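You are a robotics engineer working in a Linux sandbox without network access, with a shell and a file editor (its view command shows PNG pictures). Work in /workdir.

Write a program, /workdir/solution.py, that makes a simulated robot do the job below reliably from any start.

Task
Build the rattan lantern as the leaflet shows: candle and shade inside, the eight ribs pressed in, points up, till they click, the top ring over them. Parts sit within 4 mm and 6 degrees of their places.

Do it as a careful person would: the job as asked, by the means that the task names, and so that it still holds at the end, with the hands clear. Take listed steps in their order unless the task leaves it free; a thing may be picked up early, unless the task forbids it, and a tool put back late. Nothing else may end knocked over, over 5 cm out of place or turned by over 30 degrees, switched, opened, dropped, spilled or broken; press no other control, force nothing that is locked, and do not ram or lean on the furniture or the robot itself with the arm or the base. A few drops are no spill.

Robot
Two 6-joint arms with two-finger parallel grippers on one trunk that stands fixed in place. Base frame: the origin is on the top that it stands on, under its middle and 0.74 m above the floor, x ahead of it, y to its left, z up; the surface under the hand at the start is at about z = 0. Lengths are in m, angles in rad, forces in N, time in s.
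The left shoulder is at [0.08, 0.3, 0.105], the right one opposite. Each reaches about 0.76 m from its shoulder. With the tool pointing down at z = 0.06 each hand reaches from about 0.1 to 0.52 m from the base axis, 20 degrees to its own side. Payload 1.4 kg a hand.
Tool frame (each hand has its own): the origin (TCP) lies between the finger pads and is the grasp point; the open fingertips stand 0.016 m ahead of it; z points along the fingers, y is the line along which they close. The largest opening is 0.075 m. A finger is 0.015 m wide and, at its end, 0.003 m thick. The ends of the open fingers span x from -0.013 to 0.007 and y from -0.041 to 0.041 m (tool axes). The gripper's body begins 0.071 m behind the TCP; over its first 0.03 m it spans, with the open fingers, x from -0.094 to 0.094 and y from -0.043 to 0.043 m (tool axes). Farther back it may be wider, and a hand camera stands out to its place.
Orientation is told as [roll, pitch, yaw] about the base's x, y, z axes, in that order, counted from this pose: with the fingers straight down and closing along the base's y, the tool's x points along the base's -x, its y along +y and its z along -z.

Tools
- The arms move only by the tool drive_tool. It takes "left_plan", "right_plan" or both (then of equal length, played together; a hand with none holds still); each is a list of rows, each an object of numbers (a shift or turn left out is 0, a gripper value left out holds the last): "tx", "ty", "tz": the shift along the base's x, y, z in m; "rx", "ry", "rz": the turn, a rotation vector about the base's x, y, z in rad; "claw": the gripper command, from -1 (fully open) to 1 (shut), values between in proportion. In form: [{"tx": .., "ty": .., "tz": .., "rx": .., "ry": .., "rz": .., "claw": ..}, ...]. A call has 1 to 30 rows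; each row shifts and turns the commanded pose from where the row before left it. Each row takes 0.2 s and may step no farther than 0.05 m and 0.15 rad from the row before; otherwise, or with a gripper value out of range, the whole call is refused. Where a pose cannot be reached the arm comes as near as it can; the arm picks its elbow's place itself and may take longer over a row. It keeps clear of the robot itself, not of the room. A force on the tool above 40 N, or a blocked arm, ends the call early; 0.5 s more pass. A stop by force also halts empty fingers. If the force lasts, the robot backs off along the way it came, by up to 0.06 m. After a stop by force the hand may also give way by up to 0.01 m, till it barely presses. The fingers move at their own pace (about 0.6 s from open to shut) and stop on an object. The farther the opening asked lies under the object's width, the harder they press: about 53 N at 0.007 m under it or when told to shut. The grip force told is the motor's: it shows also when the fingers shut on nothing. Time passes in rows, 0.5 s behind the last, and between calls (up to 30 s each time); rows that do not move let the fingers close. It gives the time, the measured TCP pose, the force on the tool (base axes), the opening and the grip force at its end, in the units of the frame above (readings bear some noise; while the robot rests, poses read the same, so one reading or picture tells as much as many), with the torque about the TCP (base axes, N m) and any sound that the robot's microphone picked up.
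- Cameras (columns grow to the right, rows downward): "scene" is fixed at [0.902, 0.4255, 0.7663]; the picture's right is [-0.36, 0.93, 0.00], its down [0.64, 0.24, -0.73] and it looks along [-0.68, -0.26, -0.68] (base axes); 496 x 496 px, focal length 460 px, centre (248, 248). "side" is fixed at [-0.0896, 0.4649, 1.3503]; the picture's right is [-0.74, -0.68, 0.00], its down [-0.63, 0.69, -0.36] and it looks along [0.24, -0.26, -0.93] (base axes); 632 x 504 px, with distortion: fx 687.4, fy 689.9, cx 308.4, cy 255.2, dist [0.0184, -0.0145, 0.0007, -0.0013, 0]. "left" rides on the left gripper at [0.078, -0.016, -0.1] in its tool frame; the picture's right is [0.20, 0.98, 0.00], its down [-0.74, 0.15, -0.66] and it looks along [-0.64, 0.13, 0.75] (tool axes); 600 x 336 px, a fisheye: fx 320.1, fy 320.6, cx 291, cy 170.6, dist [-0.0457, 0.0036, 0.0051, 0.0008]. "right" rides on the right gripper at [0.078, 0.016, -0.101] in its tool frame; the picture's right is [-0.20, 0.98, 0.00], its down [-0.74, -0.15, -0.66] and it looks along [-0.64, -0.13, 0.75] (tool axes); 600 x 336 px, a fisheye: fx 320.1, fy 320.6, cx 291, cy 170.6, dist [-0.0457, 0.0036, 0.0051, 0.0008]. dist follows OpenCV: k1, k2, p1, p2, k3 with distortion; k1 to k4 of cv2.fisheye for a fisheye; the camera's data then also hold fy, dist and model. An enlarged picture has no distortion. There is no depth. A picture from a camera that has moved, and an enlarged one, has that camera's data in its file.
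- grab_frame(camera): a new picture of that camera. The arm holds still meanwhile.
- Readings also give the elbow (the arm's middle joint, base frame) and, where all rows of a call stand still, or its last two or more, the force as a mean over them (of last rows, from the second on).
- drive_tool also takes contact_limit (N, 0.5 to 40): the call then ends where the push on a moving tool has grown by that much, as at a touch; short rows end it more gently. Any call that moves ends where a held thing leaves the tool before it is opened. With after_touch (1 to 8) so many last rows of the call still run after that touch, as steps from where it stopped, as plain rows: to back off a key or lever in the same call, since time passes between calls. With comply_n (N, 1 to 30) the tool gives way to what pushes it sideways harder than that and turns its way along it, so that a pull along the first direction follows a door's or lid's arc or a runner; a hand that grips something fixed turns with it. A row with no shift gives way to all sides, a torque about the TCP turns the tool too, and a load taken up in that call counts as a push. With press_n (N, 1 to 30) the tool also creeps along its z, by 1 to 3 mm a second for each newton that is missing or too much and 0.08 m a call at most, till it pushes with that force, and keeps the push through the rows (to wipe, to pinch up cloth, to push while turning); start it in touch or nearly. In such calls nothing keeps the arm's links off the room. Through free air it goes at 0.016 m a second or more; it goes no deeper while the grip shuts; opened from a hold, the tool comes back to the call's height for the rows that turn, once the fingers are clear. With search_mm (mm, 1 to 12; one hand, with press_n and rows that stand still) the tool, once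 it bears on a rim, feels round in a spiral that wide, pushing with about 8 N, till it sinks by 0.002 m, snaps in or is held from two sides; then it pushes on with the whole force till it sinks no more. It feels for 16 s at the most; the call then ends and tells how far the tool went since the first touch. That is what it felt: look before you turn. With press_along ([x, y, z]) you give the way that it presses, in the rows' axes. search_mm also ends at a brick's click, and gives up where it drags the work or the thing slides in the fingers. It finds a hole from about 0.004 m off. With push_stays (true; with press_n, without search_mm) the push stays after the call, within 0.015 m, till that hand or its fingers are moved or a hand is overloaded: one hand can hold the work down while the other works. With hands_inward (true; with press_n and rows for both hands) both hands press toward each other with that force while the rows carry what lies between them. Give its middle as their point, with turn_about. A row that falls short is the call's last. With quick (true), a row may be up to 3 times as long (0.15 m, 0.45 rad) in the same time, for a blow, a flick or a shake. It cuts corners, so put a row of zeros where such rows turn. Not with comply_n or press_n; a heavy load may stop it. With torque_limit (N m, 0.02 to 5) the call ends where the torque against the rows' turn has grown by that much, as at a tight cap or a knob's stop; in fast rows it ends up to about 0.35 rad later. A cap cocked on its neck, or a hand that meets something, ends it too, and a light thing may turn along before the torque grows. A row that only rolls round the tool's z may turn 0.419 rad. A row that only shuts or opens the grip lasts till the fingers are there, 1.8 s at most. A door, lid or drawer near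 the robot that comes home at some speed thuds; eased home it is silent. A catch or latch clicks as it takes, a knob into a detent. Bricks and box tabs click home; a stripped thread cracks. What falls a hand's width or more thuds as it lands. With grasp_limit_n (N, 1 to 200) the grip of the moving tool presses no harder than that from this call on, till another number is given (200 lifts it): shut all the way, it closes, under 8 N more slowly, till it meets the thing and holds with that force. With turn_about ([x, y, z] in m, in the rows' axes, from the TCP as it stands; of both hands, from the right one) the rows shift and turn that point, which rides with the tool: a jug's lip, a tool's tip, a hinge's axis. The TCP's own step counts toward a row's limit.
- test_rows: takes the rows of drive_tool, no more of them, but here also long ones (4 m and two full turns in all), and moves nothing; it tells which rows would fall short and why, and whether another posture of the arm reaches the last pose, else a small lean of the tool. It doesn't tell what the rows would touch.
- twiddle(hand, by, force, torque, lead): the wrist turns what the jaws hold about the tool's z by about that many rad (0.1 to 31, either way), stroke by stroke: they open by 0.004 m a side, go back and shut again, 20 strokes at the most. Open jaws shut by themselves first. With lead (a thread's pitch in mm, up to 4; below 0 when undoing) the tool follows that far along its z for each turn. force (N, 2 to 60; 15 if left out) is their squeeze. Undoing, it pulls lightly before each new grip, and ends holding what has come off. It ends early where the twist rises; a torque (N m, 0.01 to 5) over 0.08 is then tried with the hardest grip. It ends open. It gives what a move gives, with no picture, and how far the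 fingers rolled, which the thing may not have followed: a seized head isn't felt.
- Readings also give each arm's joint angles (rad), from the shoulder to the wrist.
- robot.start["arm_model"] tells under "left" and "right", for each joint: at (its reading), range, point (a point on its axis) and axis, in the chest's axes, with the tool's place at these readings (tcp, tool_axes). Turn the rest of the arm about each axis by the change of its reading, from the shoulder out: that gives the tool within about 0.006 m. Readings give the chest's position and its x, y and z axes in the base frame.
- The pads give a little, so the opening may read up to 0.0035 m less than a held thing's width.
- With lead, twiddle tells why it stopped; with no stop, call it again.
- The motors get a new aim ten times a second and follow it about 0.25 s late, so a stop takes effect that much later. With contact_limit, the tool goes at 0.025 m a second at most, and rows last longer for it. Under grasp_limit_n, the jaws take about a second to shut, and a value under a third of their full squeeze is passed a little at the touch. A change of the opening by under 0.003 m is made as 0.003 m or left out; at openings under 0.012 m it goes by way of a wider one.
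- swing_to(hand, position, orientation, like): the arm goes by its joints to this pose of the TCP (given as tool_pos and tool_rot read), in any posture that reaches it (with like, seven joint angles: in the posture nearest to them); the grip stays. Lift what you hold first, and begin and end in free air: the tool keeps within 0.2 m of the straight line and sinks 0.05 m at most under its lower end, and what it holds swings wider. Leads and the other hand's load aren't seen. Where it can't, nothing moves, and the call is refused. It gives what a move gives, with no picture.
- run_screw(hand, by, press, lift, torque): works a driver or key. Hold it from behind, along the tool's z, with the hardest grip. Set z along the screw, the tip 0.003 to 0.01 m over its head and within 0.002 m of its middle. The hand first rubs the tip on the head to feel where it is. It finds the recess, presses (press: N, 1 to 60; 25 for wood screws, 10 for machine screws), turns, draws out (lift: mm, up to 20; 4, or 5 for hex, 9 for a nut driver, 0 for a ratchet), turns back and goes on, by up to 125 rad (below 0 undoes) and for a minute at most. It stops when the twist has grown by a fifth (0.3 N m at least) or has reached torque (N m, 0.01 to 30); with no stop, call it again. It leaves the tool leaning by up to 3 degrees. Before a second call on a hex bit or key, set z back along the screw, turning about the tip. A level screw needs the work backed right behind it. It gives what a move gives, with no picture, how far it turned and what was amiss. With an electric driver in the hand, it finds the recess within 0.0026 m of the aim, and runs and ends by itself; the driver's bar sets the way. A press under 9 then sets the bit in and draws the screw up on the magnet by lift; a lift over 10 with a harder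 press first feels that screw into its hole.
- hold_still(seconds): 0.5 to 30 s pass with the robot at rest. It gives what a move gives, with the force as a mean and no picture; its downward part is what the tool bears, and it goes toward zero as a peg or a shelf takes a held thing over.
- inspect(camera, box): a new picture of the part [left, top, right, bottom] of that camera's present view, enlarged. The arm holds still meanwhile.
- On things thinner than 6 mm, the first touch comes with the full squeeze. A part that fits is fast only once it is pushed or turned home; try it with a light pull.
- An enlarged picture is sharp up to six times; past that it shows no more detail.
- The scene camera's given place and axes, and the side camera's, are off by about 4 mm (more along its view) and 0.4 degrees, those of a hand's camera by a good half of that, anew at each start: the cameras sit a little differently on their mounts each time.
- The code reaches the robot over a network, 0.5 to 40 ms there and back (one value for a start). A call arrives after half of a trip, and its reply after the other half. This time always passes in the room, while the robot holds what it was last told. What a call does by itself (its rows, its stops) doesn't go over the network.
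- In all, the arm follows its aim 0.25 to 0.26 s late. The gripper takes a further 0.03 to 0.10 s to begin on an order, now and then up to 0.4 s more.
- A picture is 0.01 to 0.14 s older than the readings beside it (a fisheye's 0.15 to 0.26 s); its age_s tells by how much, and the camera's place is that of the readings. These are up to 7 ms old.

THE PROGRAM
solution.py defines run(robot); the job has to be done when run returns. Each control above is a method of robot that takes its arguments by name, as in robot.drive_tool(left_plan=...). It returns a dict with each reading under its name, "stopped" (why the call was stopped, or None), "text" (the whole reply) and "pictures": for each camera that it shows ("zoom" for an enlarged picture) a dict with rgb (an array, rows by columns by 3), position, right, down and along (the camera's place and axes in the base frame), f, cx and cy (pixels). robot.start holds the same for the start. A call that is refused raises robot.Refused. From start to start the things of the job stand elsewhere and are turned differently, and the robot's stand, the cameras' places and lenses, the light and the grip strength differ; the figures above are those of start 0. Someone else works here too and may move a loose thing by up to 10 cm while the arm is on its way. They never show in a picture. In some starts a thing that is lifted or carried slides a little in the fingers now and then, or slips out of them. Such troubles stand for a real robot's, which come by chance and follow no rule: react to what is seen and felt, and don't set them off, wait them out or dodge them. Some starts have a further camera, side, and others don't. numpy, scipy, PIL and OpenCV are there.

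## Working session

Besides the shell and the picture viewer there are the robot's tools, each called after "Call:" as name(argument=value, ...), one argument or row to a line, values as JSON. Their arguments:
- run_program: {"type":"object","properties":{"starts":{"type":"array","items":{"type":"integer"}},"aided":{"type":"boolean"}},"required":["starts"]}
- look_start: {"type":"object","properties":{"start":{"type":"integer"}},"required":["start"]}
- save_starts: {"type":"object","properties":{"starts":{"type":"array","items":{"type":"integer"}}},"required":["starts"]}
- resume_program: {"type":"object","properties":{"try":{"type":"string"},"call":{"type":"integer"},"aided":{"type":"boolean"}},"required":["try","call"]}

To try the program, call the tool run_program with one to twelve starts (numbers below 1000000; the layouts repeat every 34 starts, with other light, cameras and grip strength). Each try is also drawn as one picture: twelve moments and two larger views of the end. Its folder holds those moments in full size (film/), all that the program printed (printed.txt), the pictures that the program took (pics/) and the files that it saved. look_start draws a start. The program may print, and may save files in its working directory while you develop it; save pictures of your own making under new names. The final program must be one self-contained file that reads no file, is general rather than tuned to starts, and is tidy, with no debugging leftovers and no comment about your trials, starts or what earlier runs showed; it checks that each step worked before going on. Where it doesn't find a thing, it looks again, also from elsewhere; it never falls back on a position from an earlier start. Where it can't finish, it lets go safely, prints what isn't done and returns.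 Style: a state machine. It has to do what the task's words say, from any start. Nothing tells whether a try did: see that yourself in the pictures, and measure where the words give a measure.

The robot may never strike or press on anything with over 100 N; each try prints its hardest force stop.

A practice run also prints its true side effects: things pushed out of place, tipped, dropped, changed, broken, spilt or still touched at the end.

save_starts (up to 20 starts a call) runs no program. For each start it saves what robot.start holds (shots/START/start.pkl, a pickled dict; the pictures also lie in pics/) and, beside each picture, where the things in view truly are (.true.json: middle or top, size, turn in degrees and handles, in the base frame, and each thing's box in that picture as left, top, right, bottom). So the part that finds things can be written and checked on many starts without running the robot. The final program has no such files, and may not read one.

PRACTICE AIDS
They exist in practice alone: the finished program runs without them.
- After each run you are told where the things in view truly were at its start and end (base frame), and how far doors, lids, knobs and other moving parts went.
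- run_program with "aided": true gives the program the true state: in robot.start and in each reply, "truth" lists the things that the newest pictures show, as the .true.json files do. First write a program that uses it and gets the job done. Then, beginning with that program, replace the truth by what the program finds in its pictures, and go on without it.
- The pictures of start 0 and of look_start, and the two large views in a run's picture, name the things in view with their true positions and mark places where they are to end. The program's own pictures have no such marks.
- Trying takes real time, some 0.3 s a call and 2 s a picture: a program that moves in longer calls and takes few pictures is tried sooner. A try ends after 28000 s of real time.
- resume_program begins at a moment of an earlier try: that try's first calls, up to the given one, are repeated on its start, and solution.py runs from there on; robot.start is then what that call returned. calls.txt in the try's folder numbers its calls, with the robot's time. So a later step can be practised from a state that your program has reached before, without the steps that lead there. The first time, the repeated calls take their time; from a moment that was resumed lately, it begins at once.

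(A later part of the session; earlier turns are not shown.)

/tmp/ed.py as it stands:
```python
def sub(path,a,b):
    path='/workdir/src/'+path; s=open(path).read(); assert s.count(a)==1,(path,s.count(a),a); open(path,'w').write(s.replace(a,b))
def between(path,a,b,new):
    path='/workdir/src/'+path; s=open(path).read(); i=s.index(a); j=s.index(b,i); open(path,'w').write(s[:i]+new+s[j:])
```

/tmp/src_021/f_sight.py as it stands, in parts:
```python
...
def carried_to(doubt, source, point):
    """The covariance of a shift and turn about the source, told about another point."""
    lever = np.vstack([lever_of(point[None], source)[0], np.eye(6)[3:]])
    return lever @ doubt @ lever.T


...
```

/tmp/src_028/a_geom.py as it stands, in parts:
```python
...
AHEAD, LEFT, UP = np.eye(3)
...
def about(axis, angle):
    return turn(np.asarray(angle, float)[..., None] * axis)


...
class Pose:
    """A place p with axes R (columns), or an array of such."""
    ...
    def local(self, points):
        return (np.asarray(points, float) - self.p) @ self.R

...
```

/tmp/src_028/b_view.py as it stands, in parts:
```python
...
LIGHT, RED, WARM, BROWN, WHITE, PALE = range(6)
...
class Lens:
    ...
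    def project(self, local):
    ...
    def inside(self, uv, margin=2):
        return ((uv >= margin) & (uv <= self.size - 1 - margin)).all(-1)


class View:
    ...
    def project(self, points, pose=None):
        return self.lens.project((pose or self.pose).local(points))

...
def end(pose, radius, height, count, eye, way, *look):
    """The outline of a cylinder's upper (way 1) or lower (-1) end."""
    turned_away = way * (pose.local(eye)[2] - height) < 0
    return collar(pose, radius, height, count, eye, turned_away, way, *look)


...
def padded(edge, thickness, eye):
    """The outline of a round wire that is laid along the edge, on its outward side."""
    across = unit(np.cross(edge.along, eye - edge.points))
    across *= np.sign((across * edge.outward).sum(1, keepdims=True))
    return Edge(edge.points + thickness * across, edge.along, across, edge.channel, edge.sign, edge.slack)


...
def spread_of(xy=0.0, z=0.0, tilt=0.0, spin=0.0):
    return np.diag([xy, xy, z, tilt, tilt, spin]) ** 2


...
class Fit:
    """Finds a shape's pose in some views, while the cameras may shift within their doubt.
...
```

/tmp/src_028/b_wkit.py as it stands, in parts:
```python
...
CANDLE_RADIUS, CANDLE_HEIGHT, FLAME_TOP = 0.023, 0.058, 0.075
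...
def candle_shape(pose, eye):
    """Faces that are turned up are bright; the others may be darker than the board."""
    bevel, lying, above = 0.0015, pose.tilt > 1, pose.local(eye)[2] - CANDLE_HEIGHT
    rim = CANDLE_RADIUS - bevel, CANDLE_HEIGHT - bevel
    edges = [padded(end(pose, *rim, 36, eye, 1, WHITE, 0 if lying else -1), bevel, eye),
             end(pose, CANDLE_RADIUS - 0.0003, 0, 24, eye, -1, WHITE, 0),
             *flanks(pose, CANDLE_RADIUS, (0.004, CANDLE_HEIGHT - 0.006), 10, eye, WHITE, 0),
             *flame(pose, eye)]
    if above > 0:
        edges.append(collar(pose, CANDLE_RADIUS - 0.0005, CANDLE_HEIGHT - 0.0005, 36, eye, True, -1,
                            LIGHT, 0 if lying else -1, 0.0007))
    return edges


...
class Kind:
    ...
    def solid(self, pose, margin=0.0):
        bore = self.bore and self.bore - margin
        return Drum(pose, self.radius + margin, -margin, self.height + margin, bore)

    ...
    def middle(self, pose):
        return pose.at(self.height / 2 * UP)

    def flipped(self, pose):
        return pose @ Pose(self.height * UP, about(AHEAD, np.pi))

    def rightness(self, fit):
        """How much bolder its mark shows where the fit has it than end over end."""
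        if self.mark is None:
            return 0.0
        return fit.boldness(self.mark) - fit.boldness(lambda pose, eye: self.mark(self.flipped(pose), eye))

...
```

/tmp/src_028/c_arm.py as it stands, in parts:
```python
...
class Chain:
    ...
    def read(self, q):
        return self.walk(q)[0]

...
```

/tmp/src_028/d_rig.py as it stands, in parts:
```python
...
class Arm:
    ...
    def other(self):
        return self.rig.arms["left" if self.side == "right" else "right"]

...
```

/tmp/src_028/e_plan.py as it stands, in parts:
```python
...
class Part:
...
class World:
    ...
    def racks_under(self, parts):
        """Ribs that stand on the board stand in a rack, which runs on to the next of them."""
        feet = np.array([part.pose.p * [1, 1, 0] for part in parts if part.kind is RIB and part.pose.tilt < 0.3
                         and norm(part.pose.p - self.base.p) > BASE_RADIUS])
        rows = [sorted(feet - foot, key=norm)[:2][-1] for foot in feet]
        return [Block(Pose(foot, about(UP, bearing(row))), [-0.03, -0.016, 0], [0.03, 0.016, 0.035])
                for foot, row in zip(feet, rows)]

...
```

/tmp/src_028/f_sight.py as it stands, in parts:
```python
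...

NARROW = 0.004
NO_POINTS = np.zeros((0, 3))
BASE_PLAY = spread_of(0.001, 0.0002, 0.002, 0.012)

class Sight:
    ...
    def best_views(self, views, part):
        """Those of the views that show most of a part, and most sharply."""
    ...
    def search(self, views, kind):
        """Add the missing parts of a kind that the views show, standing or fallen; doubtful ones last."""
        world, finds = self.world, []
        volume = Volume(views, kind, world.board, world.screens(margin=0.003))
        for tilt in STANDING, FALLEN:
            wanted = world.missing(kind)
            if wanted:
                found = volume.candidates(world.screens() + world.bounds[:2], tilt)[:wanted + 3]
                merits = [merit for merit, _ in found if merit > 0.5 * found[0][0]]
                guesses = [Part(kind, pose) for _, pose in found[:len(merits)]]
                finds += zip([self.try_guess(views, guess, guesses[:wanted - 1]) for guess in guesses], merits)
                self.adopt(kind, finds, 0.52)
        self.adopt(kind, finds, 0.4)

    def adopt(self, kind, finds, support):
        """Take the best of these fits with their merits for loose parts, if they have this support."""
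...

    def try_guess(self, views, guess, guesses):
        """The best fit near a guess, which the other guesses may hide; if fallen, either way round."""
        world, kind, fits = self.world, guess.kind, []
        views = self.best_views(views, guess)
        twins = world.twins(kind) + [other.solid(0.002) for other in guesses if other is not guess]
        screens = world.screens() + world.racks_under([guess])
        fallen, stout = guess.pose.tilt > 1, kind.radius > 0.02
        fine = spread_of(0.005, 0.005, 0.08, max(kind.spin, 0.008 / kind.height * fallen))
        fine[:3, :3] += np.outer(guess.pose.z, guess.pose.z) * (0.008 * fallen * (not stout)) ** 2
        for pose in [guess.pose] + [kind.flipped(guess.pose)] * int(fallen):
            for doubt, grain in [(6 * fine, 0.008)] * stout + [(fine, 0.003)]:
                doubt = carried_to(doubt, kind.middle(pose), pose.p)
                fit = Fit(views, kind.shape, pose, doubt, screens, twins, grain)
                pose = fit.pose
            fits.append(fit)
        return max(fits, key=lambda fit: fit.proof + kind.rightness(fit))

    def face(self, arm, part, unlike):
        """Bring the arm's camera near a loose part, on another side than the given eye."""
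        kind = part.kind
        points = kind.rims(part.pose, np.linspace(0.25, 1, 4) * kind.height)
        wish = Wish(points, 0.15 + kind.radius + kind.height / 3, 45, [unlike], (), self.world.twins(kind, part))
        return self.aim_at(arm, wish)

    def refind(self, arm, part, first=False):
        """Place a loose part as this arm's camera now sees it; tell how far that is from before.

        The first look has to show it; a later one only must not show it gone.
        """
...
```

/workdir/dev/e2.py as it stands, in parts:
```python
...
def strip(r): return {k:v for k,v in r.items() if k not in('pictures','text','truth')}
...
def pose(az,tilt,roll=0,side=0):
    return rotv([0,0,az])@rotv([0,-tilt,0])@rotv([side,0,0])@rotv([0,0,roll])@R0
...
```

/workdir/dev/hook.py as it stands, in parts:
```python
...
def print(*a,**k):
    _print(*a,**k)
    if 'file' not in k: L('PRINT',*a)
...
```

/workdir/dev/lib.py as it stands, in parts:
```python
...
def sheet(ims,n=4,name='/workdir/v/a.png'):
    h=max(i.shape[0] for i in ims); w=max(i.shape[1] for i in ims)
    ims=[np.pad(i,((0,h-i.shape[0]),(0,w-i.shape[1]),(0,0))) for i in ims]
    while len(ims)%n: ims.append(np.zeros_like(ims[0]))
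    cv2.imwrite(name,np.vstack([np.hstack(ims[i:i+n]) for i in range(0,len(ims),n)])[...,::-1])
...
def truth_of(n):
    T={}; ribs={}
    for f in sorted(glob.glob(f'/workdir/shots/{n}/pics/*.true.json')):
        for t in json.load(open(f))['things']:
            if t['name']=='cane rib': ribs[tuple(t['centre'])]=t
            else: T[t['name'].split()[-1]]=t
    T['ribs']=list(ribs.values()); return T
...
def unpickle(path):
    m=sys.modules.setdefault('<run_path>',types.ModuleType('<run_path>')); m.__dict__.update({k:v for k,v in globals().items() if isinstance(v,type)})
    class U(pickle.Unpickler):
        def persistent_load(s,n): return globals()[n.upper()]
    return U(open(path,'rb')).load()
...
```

```bash
cd /workdir && ls -v runs/02[4-8]_start*/views_*.pkl | awk -F/ '!s[$2]++' > /tmp/fv.txt; wc -l /tmp/fv.txt; cat > /tmp/cand.sh <<'E'
cd /workdir
(K=candle NOSIDE=1 python3 dev/t10.py $(awk 'NR%2' /tmp/fv.txt) > /tmp/a1.txt 2>&1 & K=candle NOSIDE=1 python3 dev/t10.py $(awk '(NR+1)%2' /tmp/fv.txt) > /tmp/a2.txt 2>&1; wait; cat /tmp/a1.txt /tmp/a2.txt | sort > $1)
E
bash /tmp/cand.sh /tmp/c_old.txt
python3 - <<'E'
exec(open('/tmp/ed.py').read())
sub('b_wkit.py','''    """Faces that are turned up are bright; the others may be darker than the board."""
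    bevel, lying, above = 0.0015, pose.tilt > 1, pose.local(eye)[2] - CANDLE_HEIGHT
    rim = CANDLE_RADIUS - bevel, CANDLE_HEIGHT - bevel
    edges = [padded(end(pose, *rim, 36, eye, 1, WHITE, 0 if lying else -1), bevel, eye),''','''    """As the light and the shadows fall, any of its faces may be lighter or darker than the next."""
    bevel, above = 0.0015, pose.local(eye)[2] - CANDLE_HEIGHT
    rim = CANDLE_RADIUS - bevel, CANDLE_HEIGHT - bevel
    edges = [padded(end(pose, *rim, 36, eye, 1, WHITE, 0), bevel, eye),''')
sub('b_wkit.py','LIGHT, 0 if lying else -1, 0.0007','LIGHT, 0, 0.0007')
E
bash /tmp/cand.sh /tmp/c_new.txt; paste -d'|' /tmp/c_old.txt <(cut -d' ' -f3- /tmp/c_new.txt)
```

```text
26 /tmp/fv.txt
024_start34 15 candle 1 e2 t1 s0.83/0.00 m0.47/0.19 6s|candle 1 e2 t1 s0.83/0.00 m0.47/0.19 6s
024_start35 15 candle 1 e1 t91 s0.29/0.21 m0.33/0.31 21s|candle 1 e1 t91 s0.27/0.28 m0.33/0.31 18s
024_start36 15 candle 1 e2 t1 s0.73/0.27 m0.55/0.33 12s|candle 1 e2 t1 s0.78/0.42 m0.55/0.33 13s
024_start37 15 candle 1 e1 t1 s0.83/0.00 m0.53/0.22 6s|candle 1 e1 t1 s0.83/0.00 m0.53/0.22 6s
024_start38 15 candle 1 e0 t0 s0.86/0.00 m0.48/0.22 7s|candle 1 e0 t0 s0.85/0.00 m0.48/0.22 6s
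024_start42 15 candle 1 e3 t91 s0.28/0.30 m0.51/0.41 25s|candle 1 e3 t91 s0.28/0.30 m0.51/0.41 25s
025_start34 15 candle 1 e2 t1 s0.81/0.00 m0.48/0.19 5s|candle 1 e2 t1 s0.81/0.00 m0.48/0.19 6s
025_start35 15 candle 1 e1 t91 s0.88/0.31 m0.36/0.61 19s|candle 1 e1 t91 s0.88/0.42 m0.36/0.61 20s
025_start36 15 candle 1 e1 t1 s0.70/0.26 m0.55/0.34 14s|candle 1 e2 t1 s0.76/0.32 m0.55/0.34 11s
025_start38 15 candle 1 e1 t0 s0.82/0.00 m0.56/0.17 6s|candle 1 e1 t0 s0.81/0.00 m0.56/0.17 6s
025_start53 15 candle 1 e3 t1 s0.84/0.00 m0.50/0.21 7s|candle 1 e3 t1 s0.84/0.00 m0.50/0.21 6s
025_start62 15 candle 1 e2 t1 s0.91/0.24 m0.54/0.28 8s|candle 1 e2 t1 s0.92/0.27 m0.54/0.28 8s
026_start68 15 candle 1 e1 t0 s0.89/0.00 m0.49/0.23 6s|candle 1 e1 t0 s0.86/0.00 m0.49/0.23 5s
026_start69 15 candle 1 e2 t92 s0.22/0.51 m0.37/0.44 18s|candle 1 e2 t92 s0.22/0.51 m0.37/0.44 20s
026_start71 15 candle 1 e1 t1 s0.71/0.00 m0.54/0.31 11s|candle 1 e1 t1 s0.72/0.00 m0.54/0.31 9s
026_start76 15 candle 1 e6 t91 s0.37/0.00 m0.41/0.65 12s|candle 1 e6 t91 s0.35/0.00 m0.41/0.65 14s
026_start80 15 candle 1 e1 t1 s0.83/0.00 m0.57/0.23 6s|candle 1 e1 t1 s0.81/0.00 m0.57/0.23 7s
026_start96 15 candle 1 e3 t1 s0.81/0.00 m0.53/0.26 3s|candle 1 e3 t1 s0.82/0.00 m0.53/0.26 4s
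028_start110 15 candle 1 e16 t123 s0.27/0.57 m0.54/0.45 17s|candle 1 e16 t123 s0.30/0.57 m0.54/0.45 19s
028_start69 15 candle 1 e4 t87 s0.32/0.39 m0.35/0.43 22s|candle 1 e4 t87 s0.71/0.40 m0.35/0.43 29s
028_start77 15 candle 1 e0 t1 s0.84/0.00 m0.58/0.22 4s|candle 1 e0 t1 s0.85/0.00 m0.58/0.22 4s
028_start83 15 candle 1 e1 t1 s0.83/0.00 m0.60/0.23 7s|candle 1 e1 t1 s0.84/0.00 m0.60/0.23 8s
028_start86 15 candle 1 e2 t0 s0.85/0.00 m0.53/0.22 4s|candle 1 e2 t0 s0.84/0.00 m0.53/0.22 4s
028_start87 15 candle 1 e2 t1 s0.87/0.00 m0.56/0.25 6s|candle 1 e2 t1 s0.87/0.00 m0.56/0.25 6s
028_start94 15 candle 1 e1 t0 s0.87/0.00 m0.50/0.23 3s|candle 1 e1 t0 s0.86/0.00 m0.50/0.23 4s
028_start97 15 candle 1 e2 t14 s0.86/0.00 m0.53/0.26 6s|candle 1 e2 t14 s0.84/0.00 m0.53/0.26 7s
```

```bash
cd /workdir && V=1 K=candle NOSIDE=1 python3 dev/t10.py $(grep 028_start110 /tmp/fv.txt); grep -n "candle\|PRINT\|rightness" runs/028_start110/log.txt | head -40 | cut -c1-260
```

```text
[(24, 0.35), (16, 0.32), (592, 0.32), (495, 0.28), (1129, 0.27), (565, 0.25), (1097, 0.25), (525, 0.24), (1157, 0.22), (507, 0.2), (1104, 0.19), (5, 0.54), (31, 0.45), (570, 0.34)]
[(9, 0.38), (12, 0.3), (604, 0.39), (503, 0.26), (16, 0.47), (16, 0.57), (609, 0.35), (546, 0.36)]
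028_start110 15 candle 1 e16 t123 s0.30/0.57 m0.54/0.45 17s
49:[  67 c61]    cand candle [(0.35, [154, 433, -8], 6), (0.32, [129, 428, -5], 4), (0.32, [476, -45, 0], 3), (0.28, [482, 89, -1], 2)]
50:[  69 c61]    f12 candle 0.24 le17/48 ri8/66 le16/45 le20/75 le13/75 at [143.7, 470.5, -2.7] d [-10.0, 38.0, 5.8] tilt [8.2, -41.9] sd [1.5, 2.1, 2.1, 12.5]
51:[  72 c61]    f13 candle 0.27 le17/41 ri28/66 le11/48 le14/74 le11/74 at [145.7, 471.8, 0.6] d [1.9, 1.4, 3.3] tilt [5.4, -45.5] sd [1.4, 1.9, 1.8, 12.2]
52:[  76 c61]    f14 candle 0.23 ri18/75 le13/72 le13/73 le19/72 le21/68 at [138.0, 434.2, -17.7] d [9.4, 5.8, -12.8] tilt [-6.5, 4.9] sd [1.5, 2.3, 1.9, 16.1]
53:[  81 c61]    f15 candle 0.23 ri17/74 le13/72 le12/73 le22/72 le18/64 at [138.6, 432.6, -17.2] d [0.6, -1.6, 0.5] tilt [-6.7, 7.0] sd [1.4, 2.1, 1.7, 14.1]
54:[  86 c61]    f16 candle 0.17 le15/73 sc9/73 ri10/66 le10/74 le14/64 at [497.4, -82.0, -15.0] d [21.0, -36.8, -15.2] tilt [0.8, 20.6] sd [1.5, 0.9, 1.5, 18.2]
55:[  90 c61]    f17 candle 0.20 le17/73 sc15/73 ri11/59 le9/67 le14/64 at [507.6, -92.2, -19.1] d [10.1, -10.3, -4.1] tilt [-1.8, 21.3] sd [1.3, 0.8, 1.4, 15.9]
56:[  94 c61]    f18 candle 0.16 le16/72 sc11/69 le12/65 ri4/72 le7/51 at [531.7, 69.1, -11.3] d [50.0, -19.9, -10.1] tilt [-23.7, -7.2] sd [1.4, 1.0, 1.5, 15.6]
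57:[  98 c61]    f19 candle 0.21 le14/72 sc15/70 le13/62 ri14/71 le12/50 at [537.6, 66.8, -12.3] d [5.9, -2.3, -1.0] tilt [-25.0, -5.1] sd [1.2, 1.0, 1.3, 14.6]
58:[ 102 c61]    cand candle [(0.54, [121, 404, 20], 84), (0.45, [188, 457, 21], 77), (0.34, [479, -52, 31], 83), (0.3, [506, 44, 24], 66)]
59:[ 105 c61]    f20 candle 0.30 le15/42 ri24/46 le10/44 le9/58 le14/56 at [145.6, 402.5, 43.1] d [24.2, -1.7, 22.8] tilt [7.9, 50.3] sd [1.4, 2.2, 2.1, 38.5]
60:[ 108 c61]    f21 candle 0.36 le21/38 ri24/46 le11/41 le11/56 le18/56 at [142.2, 407.5, 49.0] d [-3.4, 5.1, 5.9] tilt [9.9, 44.9] sd [1.3, 1.8, 1.7, 19.5]
61:[ 113 c61]    f22 candle 0.30 le18/70 ri13/70 le17/71 le36/74 le16/58 at [150.2, 476.7, 24.3] d [4.4, 20.2, -2.0] tilt [-0.9, -55.7] sd [1.4, 2.1, 2.0, 16.4]
62:[ 117 c61]    f23 candle 0.28 le17/71 ri11/71 le14/71 le36/74 le16/58 at [150.1, 477.4, 26.5] d [-0.1, 0.7, 2.1] tilt [-1.1, -55.6] sd [1.4, 2.0, 1.9, 15.8]
63:[ 118 c61]    rightness 0.07 own 0.08
64:[ 118 c61]    rightness -0.01 own 0.02
65:[ 122 c61]    f24 candle 0.29 le20/69 ri14/69 le15/70 le29/75 le18/57 at [149.5, 475.7, 24.7] d [-38.6, 18.4, 4.1] tilt [-0.4, -55.1] sd [1.4, 2.1, 2.0, 19.6]
66:[ 126 c61]    f25 candle 0.28 le17/69 ri14/72 le15/71 le32/75 le15/58 at [149.6, 476.1, 25.9] d [0.1, 0.4, 1.2] tilt [-1.4, -55.6] sd [1.3, 1.9, 1.9, 15.6]
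67:[ 129 c61]    f26 candle 0.43 le24/46 ri34/48 le24/47 le8/57 le15/53 at [127.4, 420.3, 43.3] d [-21.0, 3.1, 9.4] tilt [34.4, 33.9] sd [1.4, 1.8, 1.7, 131.3]
68:[ 132 c61]    f27 candle 0.42 le25/46 ri34/48 le21/47 le10/58 le14/53 at [127.7, 418.8, 44.5] d [0.4, -1.4, 1.3] tilt [32.4, 35.2] sd [1.3, 1.7, 1.6, 51.5]
69:[ 133 c61]    rightness -0.02 own 0.02
70:[ 133 c61]    rightness 0.10 own 0.15
71:[ 135 c61]    f28 candle 0.24 le16/75 ri21/74 sc15/58 le15/75 ri9/40 at [501.6, -55.6, 29.4] d [22.5, -3.5, -1.4] tilt [16.5, 51.8] sd [1.3, 0.7, 1.4, 58.8]
72:[ 137 c61]    f29 candle 0.29 le22/72 ri24/75 sc9/56 le12/57 ri20/47 at [510.5, -53.0, 27.7] d [9.0, 2.5, -1.7] tilt [24.7, 48.7] sd [1.4, 0.7, 1.4, 36.8]
73:[ 141 c61]    f30 candle 0.33 le20/47 ri20/48 sc23/75 le19/55 ri17/75 at [506.6, 2.0, 44.1] d [29.9, -3.5, 6.4] tilt [9.6, -55.6] sd [1.4, 0.7, 1.4, 38.7]
74:[ 144 c61]    f31 candle 0.32 le17/46 ri14/48 sc18/58 le18/53 ri21/74 at [507.0, 0.7, 44.2] d [0.4, -1.3, 0.1] tilt [10.8, -54.7] sd [1.3, 0.7, 1.3, 26.0]
75:[ 144 c61]    rightness 0.03 own 0.05
76:[ 145 c61]    rightness 0.13 own 0.20
77:[ 148 c61]    f32 candle 0.29 le17/74 ri18/74 sc16/57 le20/64 ri20/48 at [526.9, 20.9, 23.9] d [20.6, -23.4, 0.3] tilt [-6.1, 56.6] sd [1.5, 0.7, 1.6, 27.6]
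78:[ 152 c61]    f33 candle 0.31 le17/74 ri23/74 sc17/55 le14/43 ri20/47 at [522.8, 20.2, 27.4] d [-4.1, -0.7, 3.5] tilt [1.0, 57.3] sd [1.4, 0.7, 1.5, 17.3]
79:[ 154 c61]    f34 candle 0.16 le4/46 ri8/48 sc6/56 le10/46 ri15/74 at [484.8, 65.1, 46.5] d [16.5, -16.2, -0.5] tilt [36.6, -41.8] sd [1.6, 1.1, 1.6, 126.2]
80:[ 156 c61]    f35 candle 0.21 le6/44 ri6/47 sc3/48 le10/45 ri29/75 at [487.7, 63.5, 44.9] d [2.9, -1.6, -1.5] tilt [40.5, -37.3] sd [1.7, 1.0, 1.7, 59.8]
81:[ 156 c61]    rightness 0.17 own 0.20
82:[ 157 c61]    rightness 0.01 own 0.07
105:[ 223 c61]    rightness -0.25 own 0.04
106:[ 223 c61]    rightness 0.21 own 0.25
109:[ 225 c61]    rightness 0.03 own 0.07
110:[ 225 c61]    rightness -0.01 own 0.06
113:[ 227 c61]    rightness 0.06 own 0.19
114:[ 227 c61]    rightness -0.19 own 0.06
```

```bash
cd /workdir && cat runs/028_start110/printed.txt; grep -n "candle\|PRINT\|STATE\|plan" runs/028_start110/log.txt | sed -n 40,110p | cut -c1-220 | grep -v rightness | head -70; python3 - <<'E'
exec(open('/workdir/dev/lib.py').read())
f=[l.strip() for l in open('/tmp/fv.txt') if '028_start110' in l][0]
vs,W=unpickle(f); T=truth_of(8); print(T['candle'])
ims=[]
for v in vs:
    uv=v.project(np.array(T['candle']['centre']))
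    if v.lens.inside(uv,-10):
        im=np.pad(v.rgb,((70,70),(70,70),(0,0)))[int(uv[1]):int(uv[1])+140,int(uv[0]):int(uv[0])+140]
        ims.append(cv2.resize(im,(280,280)))
sheet(ims,5)
E
```

```text
The candle is laid down, to be taken anew.
grasp: the rib has shifted
carry: the left arm has no free way
All parts are in their places; 8 of 8 ribs were heard to click.
928 s, 561 calls
178:[ 361 c123]    f84 candle 0.86 le46/47 ri37/48 le47/56 le48/54 le48/58 at [172.1, 439.3, 26.1] d [-0.1, 0.0, -0.1] tilt [-57.2, 2.8] sd [1.4, 1.4, 1.1, 79.9]
181:[ 363 c123]    f85 candle 0.36 ri12/33 ri5/30 le19/40 le13/39 ri20/56 at [587.1, -730.6, 58.5] d [-11.5, -18.5, 37.2] tilt [-24.7, 48.4] sd [4.3, 7.4, 3.5, 81.5]
182:[ 365 c123]    f86 candle 0.36 ri10/39 ri15/39 le15/30 le21/63 ri22/66 at [578.6, -737.0, 60.4] d [-8.6, -6.4, 1.9] tilt [-18.2, 51.9] sd [3.1, 4.3, 2.6, 23.7]
183:[ 367 c123]    f87 candle 0.35 ri11/38 ri11/37 le11/24 le14/42 ri16/43 at [576.4, -671.9, 49.8] d [3.4, -10.5, 16.7] tilt [16.5, -52.0] sd [4.5, 7.1, 3.7, 62.7]
184:[ 369 c123]    f88 candle 0.49 ri21/37 ri22/39 le19/26 le14/43 ri17/45 at [579.9, -672.5, 47.4] d [3.5, -0.6, -2.4] tilt [17.0, -52.0] sd [2.7, 3.8, 2.4, 27.8]
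190:[ 380 c123] STATE choose 
191:[ 382 c123]   plan c2.6 left part [172.1, 439.3, 26.1] lean 90 lift 0.08 goal [-54.0, 246.1, 23.0] seat False q [-14.0, -18.0, 142.0, 43.0, 101.0, -53.0]
192:[ 382 c123] STATE approach candle left w3.5
194:[ 391 c125]    f91 candle 0.94 le44/47 at [169.9, 437.7, 24.8] d [-2.2, -1.5, -1.2] tilt [-57.2, 2.6] sd [0.4, 0.5, 0.5, 80.8]
195:[ 392 c125]    f92 candle 0.94 le44/47 at [169.9, 437.8, 24.6] d [-2.2, -1.4, -1.4] tilt [-57.2, 2.3] sd [0.4, 0.6, 0.6, 85.8]
200:[ 398 c129]    f94 candle 0.80 le58/73 at [171.5, 438.7, 24.4] d [1.6, 1.0, -0.4] tilt [-57.3, 1.2] sd [0.4, 0.4, 0.6, 80.4]
201:[ 399 c129]    f95 candle 0.76 le55/73 at [171.7, 438.7, 24.0] d [1.8, 1.0, -0.9] tilt [-57.3, 1.2] sd [0.4, 0.4, 0.6, 86.0]
204:[ 399 c129] STATE grasp candle left w65.8
206:[ 400 c131]    f96 candle 0.77 le56/73 at [171.8, 438.7, 23.1] d [0.3, -0.0, -1.3] tilt [-57.3, 1.2] sd [0.4, 0.4, 0.5, 80.7]
207:[ 400 c131]    f97 candle 0.75 le55/73 at [171.8, 438.7, 23.1] d [0.3, -0.0, -1.2] tilt [-57.3, 1.2] sd [0.4, 0.4, 0.5, 85.8]
211:[ 402 c133]    f98 candle 0.85 le61/72 at [172.3, 438.6, 22.7] d [0.5, -0.1, -0.4] tilt [-57.3, 1.4] sd [0.4, 0.4, 0.4, 81.1]
212:[ 402 c133]    f99 candle 0.87 le62/72 at [172.3, 438.6, 22.7] d [0.5, -0.1, -0.4] tilt [-57.3, 1.4] sd [0.4, 0.4, 0.4, 86.1]
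216:[ 405 c135] STATE carry candle left w44.2
218:[ 406 c136] STATE lay_aside candle left w44.2
221:[ 408 c139] PRINT The candle is laid down, to be taken anew.
222:[ 408 c139] STATE choose 
223:[ 409 c139]   plan c2.2 left part [266.2, 394.7, 32.0] lean 60 lift 0.12 goal [0.0, 0.0, 21.5] seat True q [30.0, -30.0, 159.0, -9.0, 90.0, 0.0]
224:[ 409 c139] STATE approach candle left w62.2
226:[ 412 c142]    f100 candle 0.94 le45/48 at [264.8, 392.0, 31.7] d [-1.5, -2.7, -0.3] tilt [-44.9, 35.5] sd [0.5, 0.6, 0.6, 41.1]
227:[ 412 c142]    f101 candle 0.94 le45/48 at [264.8, 392.0, 31.8] d [-1.5, -2.7, -0.2] tilt [-44.9, 35.6] sd [0.5, 0.6, 0.7, 47.1]
232:[ 416 c146]    f103 candle 0.62 le46/74 at [265.1, 389.9, 31.4] d [0.3, -2.1, -0.3] tilt [-44.9, 35.6] sd [0.4, 0.4, 1.0, 41.0]
233:[ 416 c146]    f104 candle 0.69 le51/74 at [265.3, 389.2, 28.1] d [0.5, -2.8, -3.6] tilt [-44.6, 35.9] sd [0.4, 0.4, 0.9, 46.8]
236:[ 416 c146] STATE grasp candle left w65.8
238:[ 417 c148]    f105 candle 0.71 le40/56 at [266.8, 390.1, 30.8] d [1.6, 0.3, -0.6] tilt [-44.7, 35.8] sd [0.4, 0.4, 0.6, 41.4]
239:[ 418 c148]    f106 candle 0.68 le38/56 at [266.6, 390.3, 30.5] d [1.5, 0.4, -1.0] tilt [-44.8, 35.7] sd [0.4, 0.4, 0.7, 47.5]
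243:[ 419 c150]    f107 candle 0.63 le34/55 at [267.3, 389.5, 31.5] d [0.6, -0.7, 0.7] tilt [-44.6, 35.9] sd [0.4, 0.4, 0.7, 41.8]
244:[ 420 c150]    f108 candle 0.61 le33/55 at [267.0, 389.2, 29.0] d [0.3, -1.0, -1.8] tilt [-44.3, 36.2] sd [0.4, 0.4, 0.8, 47.5]
248:[ 423 c152] STATE carry candle left w44.5
251:[ 431 c155] STATE align candle left w44.5
255:[ 434 c158]    f112 candle 0.68 sc25/29 ri35/52 le24/43 at [318.2, 150.0, 60.2] d [0.2, 0.8, 1.0] tilt [0.1, 0.0] sd [0.2, 0.2, 0.1, 3.5]
261:[ 439 c162]    f116 candle 0.64 sc25/28 ri30/51 le23/43 at [318.1, 149.6, 41.8] d [-0.1, -0.1, 0.1] tilt [0.5, -0.5] sd [0.2, 0.2, 0.2, 2.9]
267:[ 443 c166]    f120 candle 0.74 sc27/29 ri37/51 le27/43 at [319.9, 148.7, 42.1] d [-0.4, -0.5, -0.1] tilt [0.2, -0.1] sd [0.2, 0.2, 0.1, 2.7]
269:[ 444 c166] STATE insert candle left w44.5
272:[ 445 c168] STATE release candle left w44.5
275:[ 447 c172] STATE check candle left w3.5
278:[ 451 c174]    f123 candle 0.73 sc55/74 ri53/75 at [321.3, 148.3, 31.2] d [1.0, -0.3, 0.7] tilt [-0.2, -0.2] sd [0.2, 0.2, 0.2, 3.6]
279:[ 451 c174] STATE choose 
280:[ 451 c174]   plan c0.5 left part [310.8, 482.9, 10.3] lean 30 lift 0.12 goal [0.0, 0.0, 21.5] seat True q [21.0, -11.0, 116.0, 45.0, 85.0, -8.0]
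281:[ 451 c174] STATE approach shade left w3.5
290:[ 457 c179] STATE grasp shade left w42.5
300:[ 462 c185] STATE carry shade left w6.0
303:[ 470 c188] STATE align shade left w6.0
321:[ 482 c199] STATE insert shade left w6.0
324:[ 484 c201] STATE release shade left w6.0
327:[ 486 c205] STATE check shade left w4.0
331:[ 488 c207] STATE choose 
332:[ 511 c207]   plan c1.3 right part [371.2, -152.7, 4.9] lean 59 lift 0.12 goal [-0.0, 57.0, 8.5] seat True q [56.0, 30.0, 77.0, 19.0, 61.0, -19.0]
333:[ 511 c207] STATE approach rib right w4.0
342:[ 522 c212] STATE grasp rib right w32.0
352:[ 527 c218] STATE carry rib right w10.5
355:[ 534 c220] STATE align rib right w10.5
376:[ 549 c231] STATE insert rib right w10.5
379:[ 550 c233] STATE press rib right w10.5
382:[ 554 c237] STATE release rib right w10.7
384:[ 555 c239] STATE check rib right w27.8
385:[ 555 c239] STATE choose 
386:[ 557 c239]   plan c1.2 right part [370.7, -99.5, 6.4] lean 59 lift 0.12 goal [40.3, 40.3, 8.5] seat True q [61.0, 27.0, 83.0, 12.0, 99.0, 6.0]
387:[ 557 c239] STATE approach rib right w27.8
400:[ 568 c247] STATE grasp rib right w32.3
410:[ 573 c253] STATE carry rib right w10.7
413:[ 577 c255] STATE align rib right w10.7
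432:[ 592 c265] STATE insert rib right w10.7
435:[ 593 c267] STATE press rib right w10.7
438:[ 598 c272] STATE release rib right w10.5
440:[ 599 c274] STATE check rib right w27.5
{'name': 'battery candle', 'centre': [0.133, 0.441, 0.022], 'size': [0.046, 0.046, 0.075], 'yaw': 89.0, 'tilt': 90, 'foot_top_z': [-0.004, 0.049], 'box': [162, 263, 188, 288]}
```

View /workdir/v/a.png

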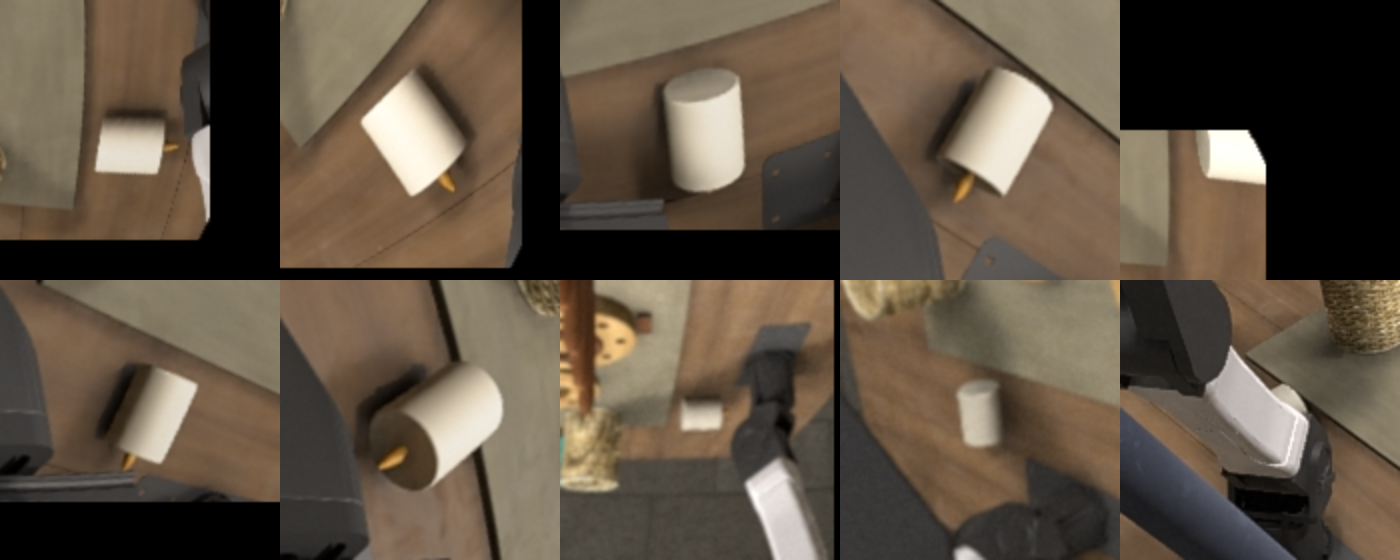

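```bash
cd /workdir && python3 - <<'E'
exec(open('/tmp/ed.py').read())
sub('f_sight.py','''                merits = [merit for merit, _ in found if merit > 0.5 * found[0][0]]
                guesses = [Part(kind, pose) for _, pose in found[:len(merits)]]
                finds += zip([self.try_guess(views, guess, guesses[:wanted - 1]) for guess in guesses], merits)
                self.adopt(kind, finds, 0.52)
''','''                guesses = {Part(kind, pose): merit for merit, pose in found if merit > 0.5 * found[0][0]}
                for guess, merit in guesses.items():
                    finds.append((self.try_guess(views, guess, list(guesses)[:wanted - 1]), merit))
                    if wanted == 1 and finds[-1][0].support > CERTAIN:
                        break
                self.adopt(kind, finds, 0.52)
''')
between('f_sight.py','    def try_guess','    def face','''    def try_guess(self, views, guess, guesses):
        """The best fit near a guess, which the other guesses may hide.

        Of a fallen part the guess doesn't tell which end is which, nor of a stout one how it is turned.
        """
        world, kind, fits = self.world, guess.kind, []
        views = self.best_views(views, guess)
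        twins = world.twins(kind) + [other.solid(0.002) for other in guesses if other is not guess]
        screens = world.screens() + world.racks_under([guess])
        fallen, stout = guess.pose.tilt > 1, kind.radius > 0.02
        fine = spread_of(0.005, 0.005, 0.08, max(kind.spin, 0.008 / kind.height * fallen))
        fine[:3, :3] += np.outer(guess.pose.z, guess.pose.z) * (0.008 * fallen * (not stout)) ** 2

        def fit_near(pose, doubt, grain=0.003):
            doubt = carried_to(doubt, kind.middle(pose), pose.p)
            return Fit(views, kind.shape, pose, doubt, screens, twins, grain)

        for angle in (0, 0.8, -0.8, 1.6) if fallen and stout else (0,):
            pose = Pose(guess.middle, about(UP, angle) @ guess.pose.R) @ Pose(-kind.height / 2 * UP)
            fits.append(fit_near(fit_near(pose, 6 * fine, 0.008).pose if stout else pose, fine))
            if fits[-1].support > CERTAIN:
                break
        fits = [max(fits, key=lambda fit: fit.proof)]
        if fallen and kind.mark:
            fits.append(fit_near(kind.flipped(fits[0].pose if stout else guess.pose), fine))
        return max(fits, key=lambda fit: fit.proof + kind.rightness(fit))

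''')
sub('f_sight.py','NARROW = 0.004\n','NARROW = 0.004\nCERTAIN = 0.7\n')
E
grep -n "def face" -B3 -A3 src/f_sight.py; bash /tmp/cand.sh /tmp/c_new.txt; cat /tmp/c_new.txt; cat dev/cases.py dev/t17.py
```

```text
216-            fits.append(fit_near(kind.flipped(fits[0].pose if stout else guess.pose), fine))
217-        return max(fits, key=lambda fit: fit.proof + kind.rightness(fit))
218-
219:    def face(self, arm, part, unlike):
220-        """Bring the arm's camera near a loose part, on another side than the given eye."""
221-        kind = part.kind
222-        points = kind.rims(part.pose, np.linspace(0.25, 1, 4) * kind.height)
024_start34 15 candle 1 e2 t1 s0.81/0.00 m0.47/0.19 6s
024_start35 15 candle 1 e1 t91 s0.27/0.28 m0.33/0.31 18s
024_start36 15 candle 1 e2 t1 s0.78/0.00 m0.55/0.33 6s
024_start37 15 candle 1 e1 t1 s0.83/0.00 m0.53/0.22 6s
024_start38 15 candle 1 e0 t0 s0.85/0.00 m0.48/0.22 6s
024_start42 15 candle 1 e4 t90 s0.40/0.30 m0.51/0.41 26s
025_start34 15 candle 1 e2 t1 s0.81/0.00 m0.48/0.19 6s
025_start35 15 candle 1 e1 t91 s0.88/0.42 m0.36/0.61 27s
025_start36 15 candle 1 e2 t1 s0.76/0.00 m0.55/0.34 5s
025_start38 15 candle 1 e1 t0 s0.81/0.00 m0.56/0.17 6s
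025_start53 15 candle 1 e3 t1 s0.84/0.00 m0.50/0.21 6s
025_start62 15 candle 1 e2 t1 s0.91/0.00 m0.54/0.28 7s
026_start68 15 candle 1 e1 t0 s0.86/0.00 m0.49/0.23 6s
026_start69 15 candle 1 e2 t92 s0.22/0.38 m0.37/0.44 19s
026_start71 15 candle 1 e1 t0 s0.71/0.00 m0.54/0.31 10s
026_start76 15 candle 1 e6 t90 s0.35/0.00 m0.41/0.65 17s
026_start80 15 candle 1 e1 t1 s0.83/0.00 m0.57/0.23 5s
026_start96 15 candle 1 e3 t0 s0.83/0.00 m0.53/0.26 3s
028_start110 15 candle 1 e3 t93 s0.30/0.39 m0.54/0.45 11s
028_start69 15 candle 1 e5 t90 s0.78/0.44 m0.35/0.43 49s
028_start77 15 candle 1 e0 t1 s0.85/0.00 m0.58/0.22 3s
028_start83 15 candle 1 e1 t1 s0.84/0.00 m0.60/0.23 5s
028_start86 15 candle 1 e2 t0 s0.84/0.00 m0.53/0.22 3s
028_start87 15 candle 1 e2 t1 s0.87/0.00 m0.56/0.25 6s
028_start94 15 candle 1 e1 t0 s0.86/0.00 m0.50/0.23 3s
028_start97 15 candle 1 e2 t14 s0.84/0.00 m0.53/0.26 7s
import sys,re,glob
# list every search round: file, kind searched, best candidate supports
for d in sys.argv[1:]:
    Ls=open(d+'/log.txt').read().split('\n'); out=[]
    for i,l in enumerate(Ls):
        if 'DROP' in l or 'not where' in l or 'not in the f' in l or 'unsure' in l or 'left the tool' in l and 'PRINT' in l: out.append('\n  '+l.split('PRINT ')[1][:34]+':')
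        m=re.match(r'\[ *\d+ c(\d+)\] +cand (\w+)',l)
        if m and (not out or out[-1]!=f'{m.group(1)}{m.group(2)[:2]}'): out.append(f'{m.group(1)}{m.group(2)[:2]}')
        m=re.search(r'plan .* part (\[.*?\])',l)
        if m and out and not out[-1].startswith('->'): out.append('->'+m.group(1).replace(' ',''))
    print(d,' '.join(x for x in out))
exec(open('/workdir/dev/lib.py').read())
# usage: t17.py KIND views.pkl... : run the search, show the best fits
kind=globals()[sys.argv[1].upper()]; ims=[]; LOG=[]
fp=Sight.try_guess
def f2(s,views,part,g):
    f=fp(s,views,part,g); LOG.append((part,f)); return f
Sight.try_guess=f2
for f in sys.argv[2:]:
    vs,W=unpickle(f); vs=[revive(v) for v in vs]; S=Sight(None); S.world=W; LOG.clear(); t=time.time()
    S.confirm(vs,[p for p in W.loose if p.kind is kind]) if os.environ.get('CONF') else 0
    old=list(W.loose); m=W.missing(kind)
    if m: S.search(vs,kind)
    print(f[5:],len(vs),'missing',m,'found',[(np.round(p.middle*1e3).astype(int).tolist(),round(np.degrees(p.pose.tilt))) for p in W.loose if p not in old],f'{time.time()-t:.0f}s')
    LOG.sort(key=lambda x:-x[1].proof)
    print('    ',' '.join(f"{np.round(kind.middle(x.pose)*1e3).astype(int).tolist()}t{np.degrees(x.pose.tilt):.0f} p{x.proof:.2f} s{x.support:.2f};".replace(', ',',') for g,x in LOG[:int(os.environ.get('N',3))]),flush=True)
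    for g,x in LOG[:int(os.environ.get('SHOW',0))]:
        c=crops(x,kind.middle(x.pose),.1,240)[:8]; ims+=c+[c[0]*0]*(8-len(c))
if ims: sheet(ims,8)
```

```bash
cd /workdir && awk 'length>108{print FILENAME":"FNR": "length": "$0}' src/*.py; python3 -m pyflakes --version; python3 -m flake8 --version; python3 -m pycodestyle --version
```

```text
src/b_wkit.py:54: 110:     return [*(padded(rim, SHADE_WIRE, eye) for rim in rims), *flanks(pose, *weave, 14, eye, WARM, -1, 0.0006)]
src/d_rig.py:164: 112:                 self.move(hand.nudged(steps[np.argmin(abs(lean) + 8 * abs(back) + 8 * short + 30 * shortfall)]))
src/e_plan.py:48: 109:         + [(side * a, 0.008, h) for side in (-1, 1) for a in (65, 90, 115) for h in (0.014, 0.029, 0.044)]).T
src/e_plan.py:106: 112:         self.board = base.p + np.c_[tuple(grid(np.linspace(-0.1, 0.14, 12), np.linspace(-0.38, 0.38, 30), [0]))]
src/e_plan.py:108: 118:         self.bounds = [POST, Block(Pose(base.p + 0.165 * AHEAD, about(LEFT, 0.28)), [0, -0.45, 0], [0.4, 0.45, 0.28]),
src/e_plan.py:124: 111:         return [part.solid(0.002) for part in self.built + self.loose if part.kind is kind and part is not but]
src/e_plan.py:127: 113:         return sum(seat.kind is kind for seat in self.open_seats) - sum(part.kind is kind for part in self.loose)
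src/e_plan.py:131: 111:         feet = np.array([part.pose.p * [1, 1, 0] for part in parts if part.kind is RIB and part.pose.tilt < 0.3
src/e_plan.py:209: 123:     cost = np.where(able, 0.08 / np.maximum(room, 0.1) + 0.6 * (q[..., 4] - np.pi / 2) ** 2 + 0.1 * q[..., 5] ** 2, np.inf)
src/e_plan.py:217: 112:             gaps = np.minimum(arm.clearance(hands[able], solids, width), np.where(height.min(-1) > 0.012, 1, 0))
src/e_plan.py:228: 115:     lift = np.select([arm.linkage.inverse(lifted(part.pose, hands, h))[1] > 0.15 for h in LIFTS], LIFTS, LIFTS[-1])
src/e_plan.py:309: 113:                     self.join(arm, part, taking, placings(self.world, arm, part, taking[1], place, ASIDE), ASIDE)
src/e_plan.py:344: 118:     places, stops = (world.free_places(part, rig.random), ASIDE) if seat is None else ([seat.pose], world.stops(seat))
src/e_plan.py:348: 110:         plans.append(Plan(cost[0] + 2 * place.tilt, arm, part, grip, 0, hands[0] @ grip.inverse, stops, seat))
src/f_sight.py:34: 109:         return arm.go_to_any(arm.vantages(wish, screens)[0], self.obstacles() + list(avoiding), 0.03, NARROW)
src/f_sight.py:109: 110:                 points = spot + np.vstack([0.11 * heading(np.arange(6) * np.pi / 3) + 0.04 * UP, [0.15 * UP]])
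src/f_sight.py:141: 109:             return np.mean(view.lens.inside(view.project(points)) & ~hidden) ** 2 / view.blur_at(part.middle)
src/f_sight.py:152: 111:             fit = self.fit_part(self.best_views(views, part), part, part.doubt + spread_of(0.002, 0.001, 0.02))
src/f_sight.py:223: 113:         wish = Wish(points, 0.15 + kind.radius + kind.height / 3, 45, [unlike], (), self.world.twins(kind, part))
src/g_job.py:140: 109:         """Raise the held part to its first stop, and plan anew for the first of these seats that will do."""
src/g_job.py:175: 112:         parts = [part for part in parts if norm((part.middle - world.base.p)[:2]) < BASE_RADIUS + 0.04] or parts
src/g_job.py:286: 113:                 return self.setback(f"check: the {part.kind.name} is {norm(off) * 1000:.0f} mm off", self.choose)
python3.13: No module named pyflakes
python3.13: No module named flake8
python3.13: No module named pycodestyle
```

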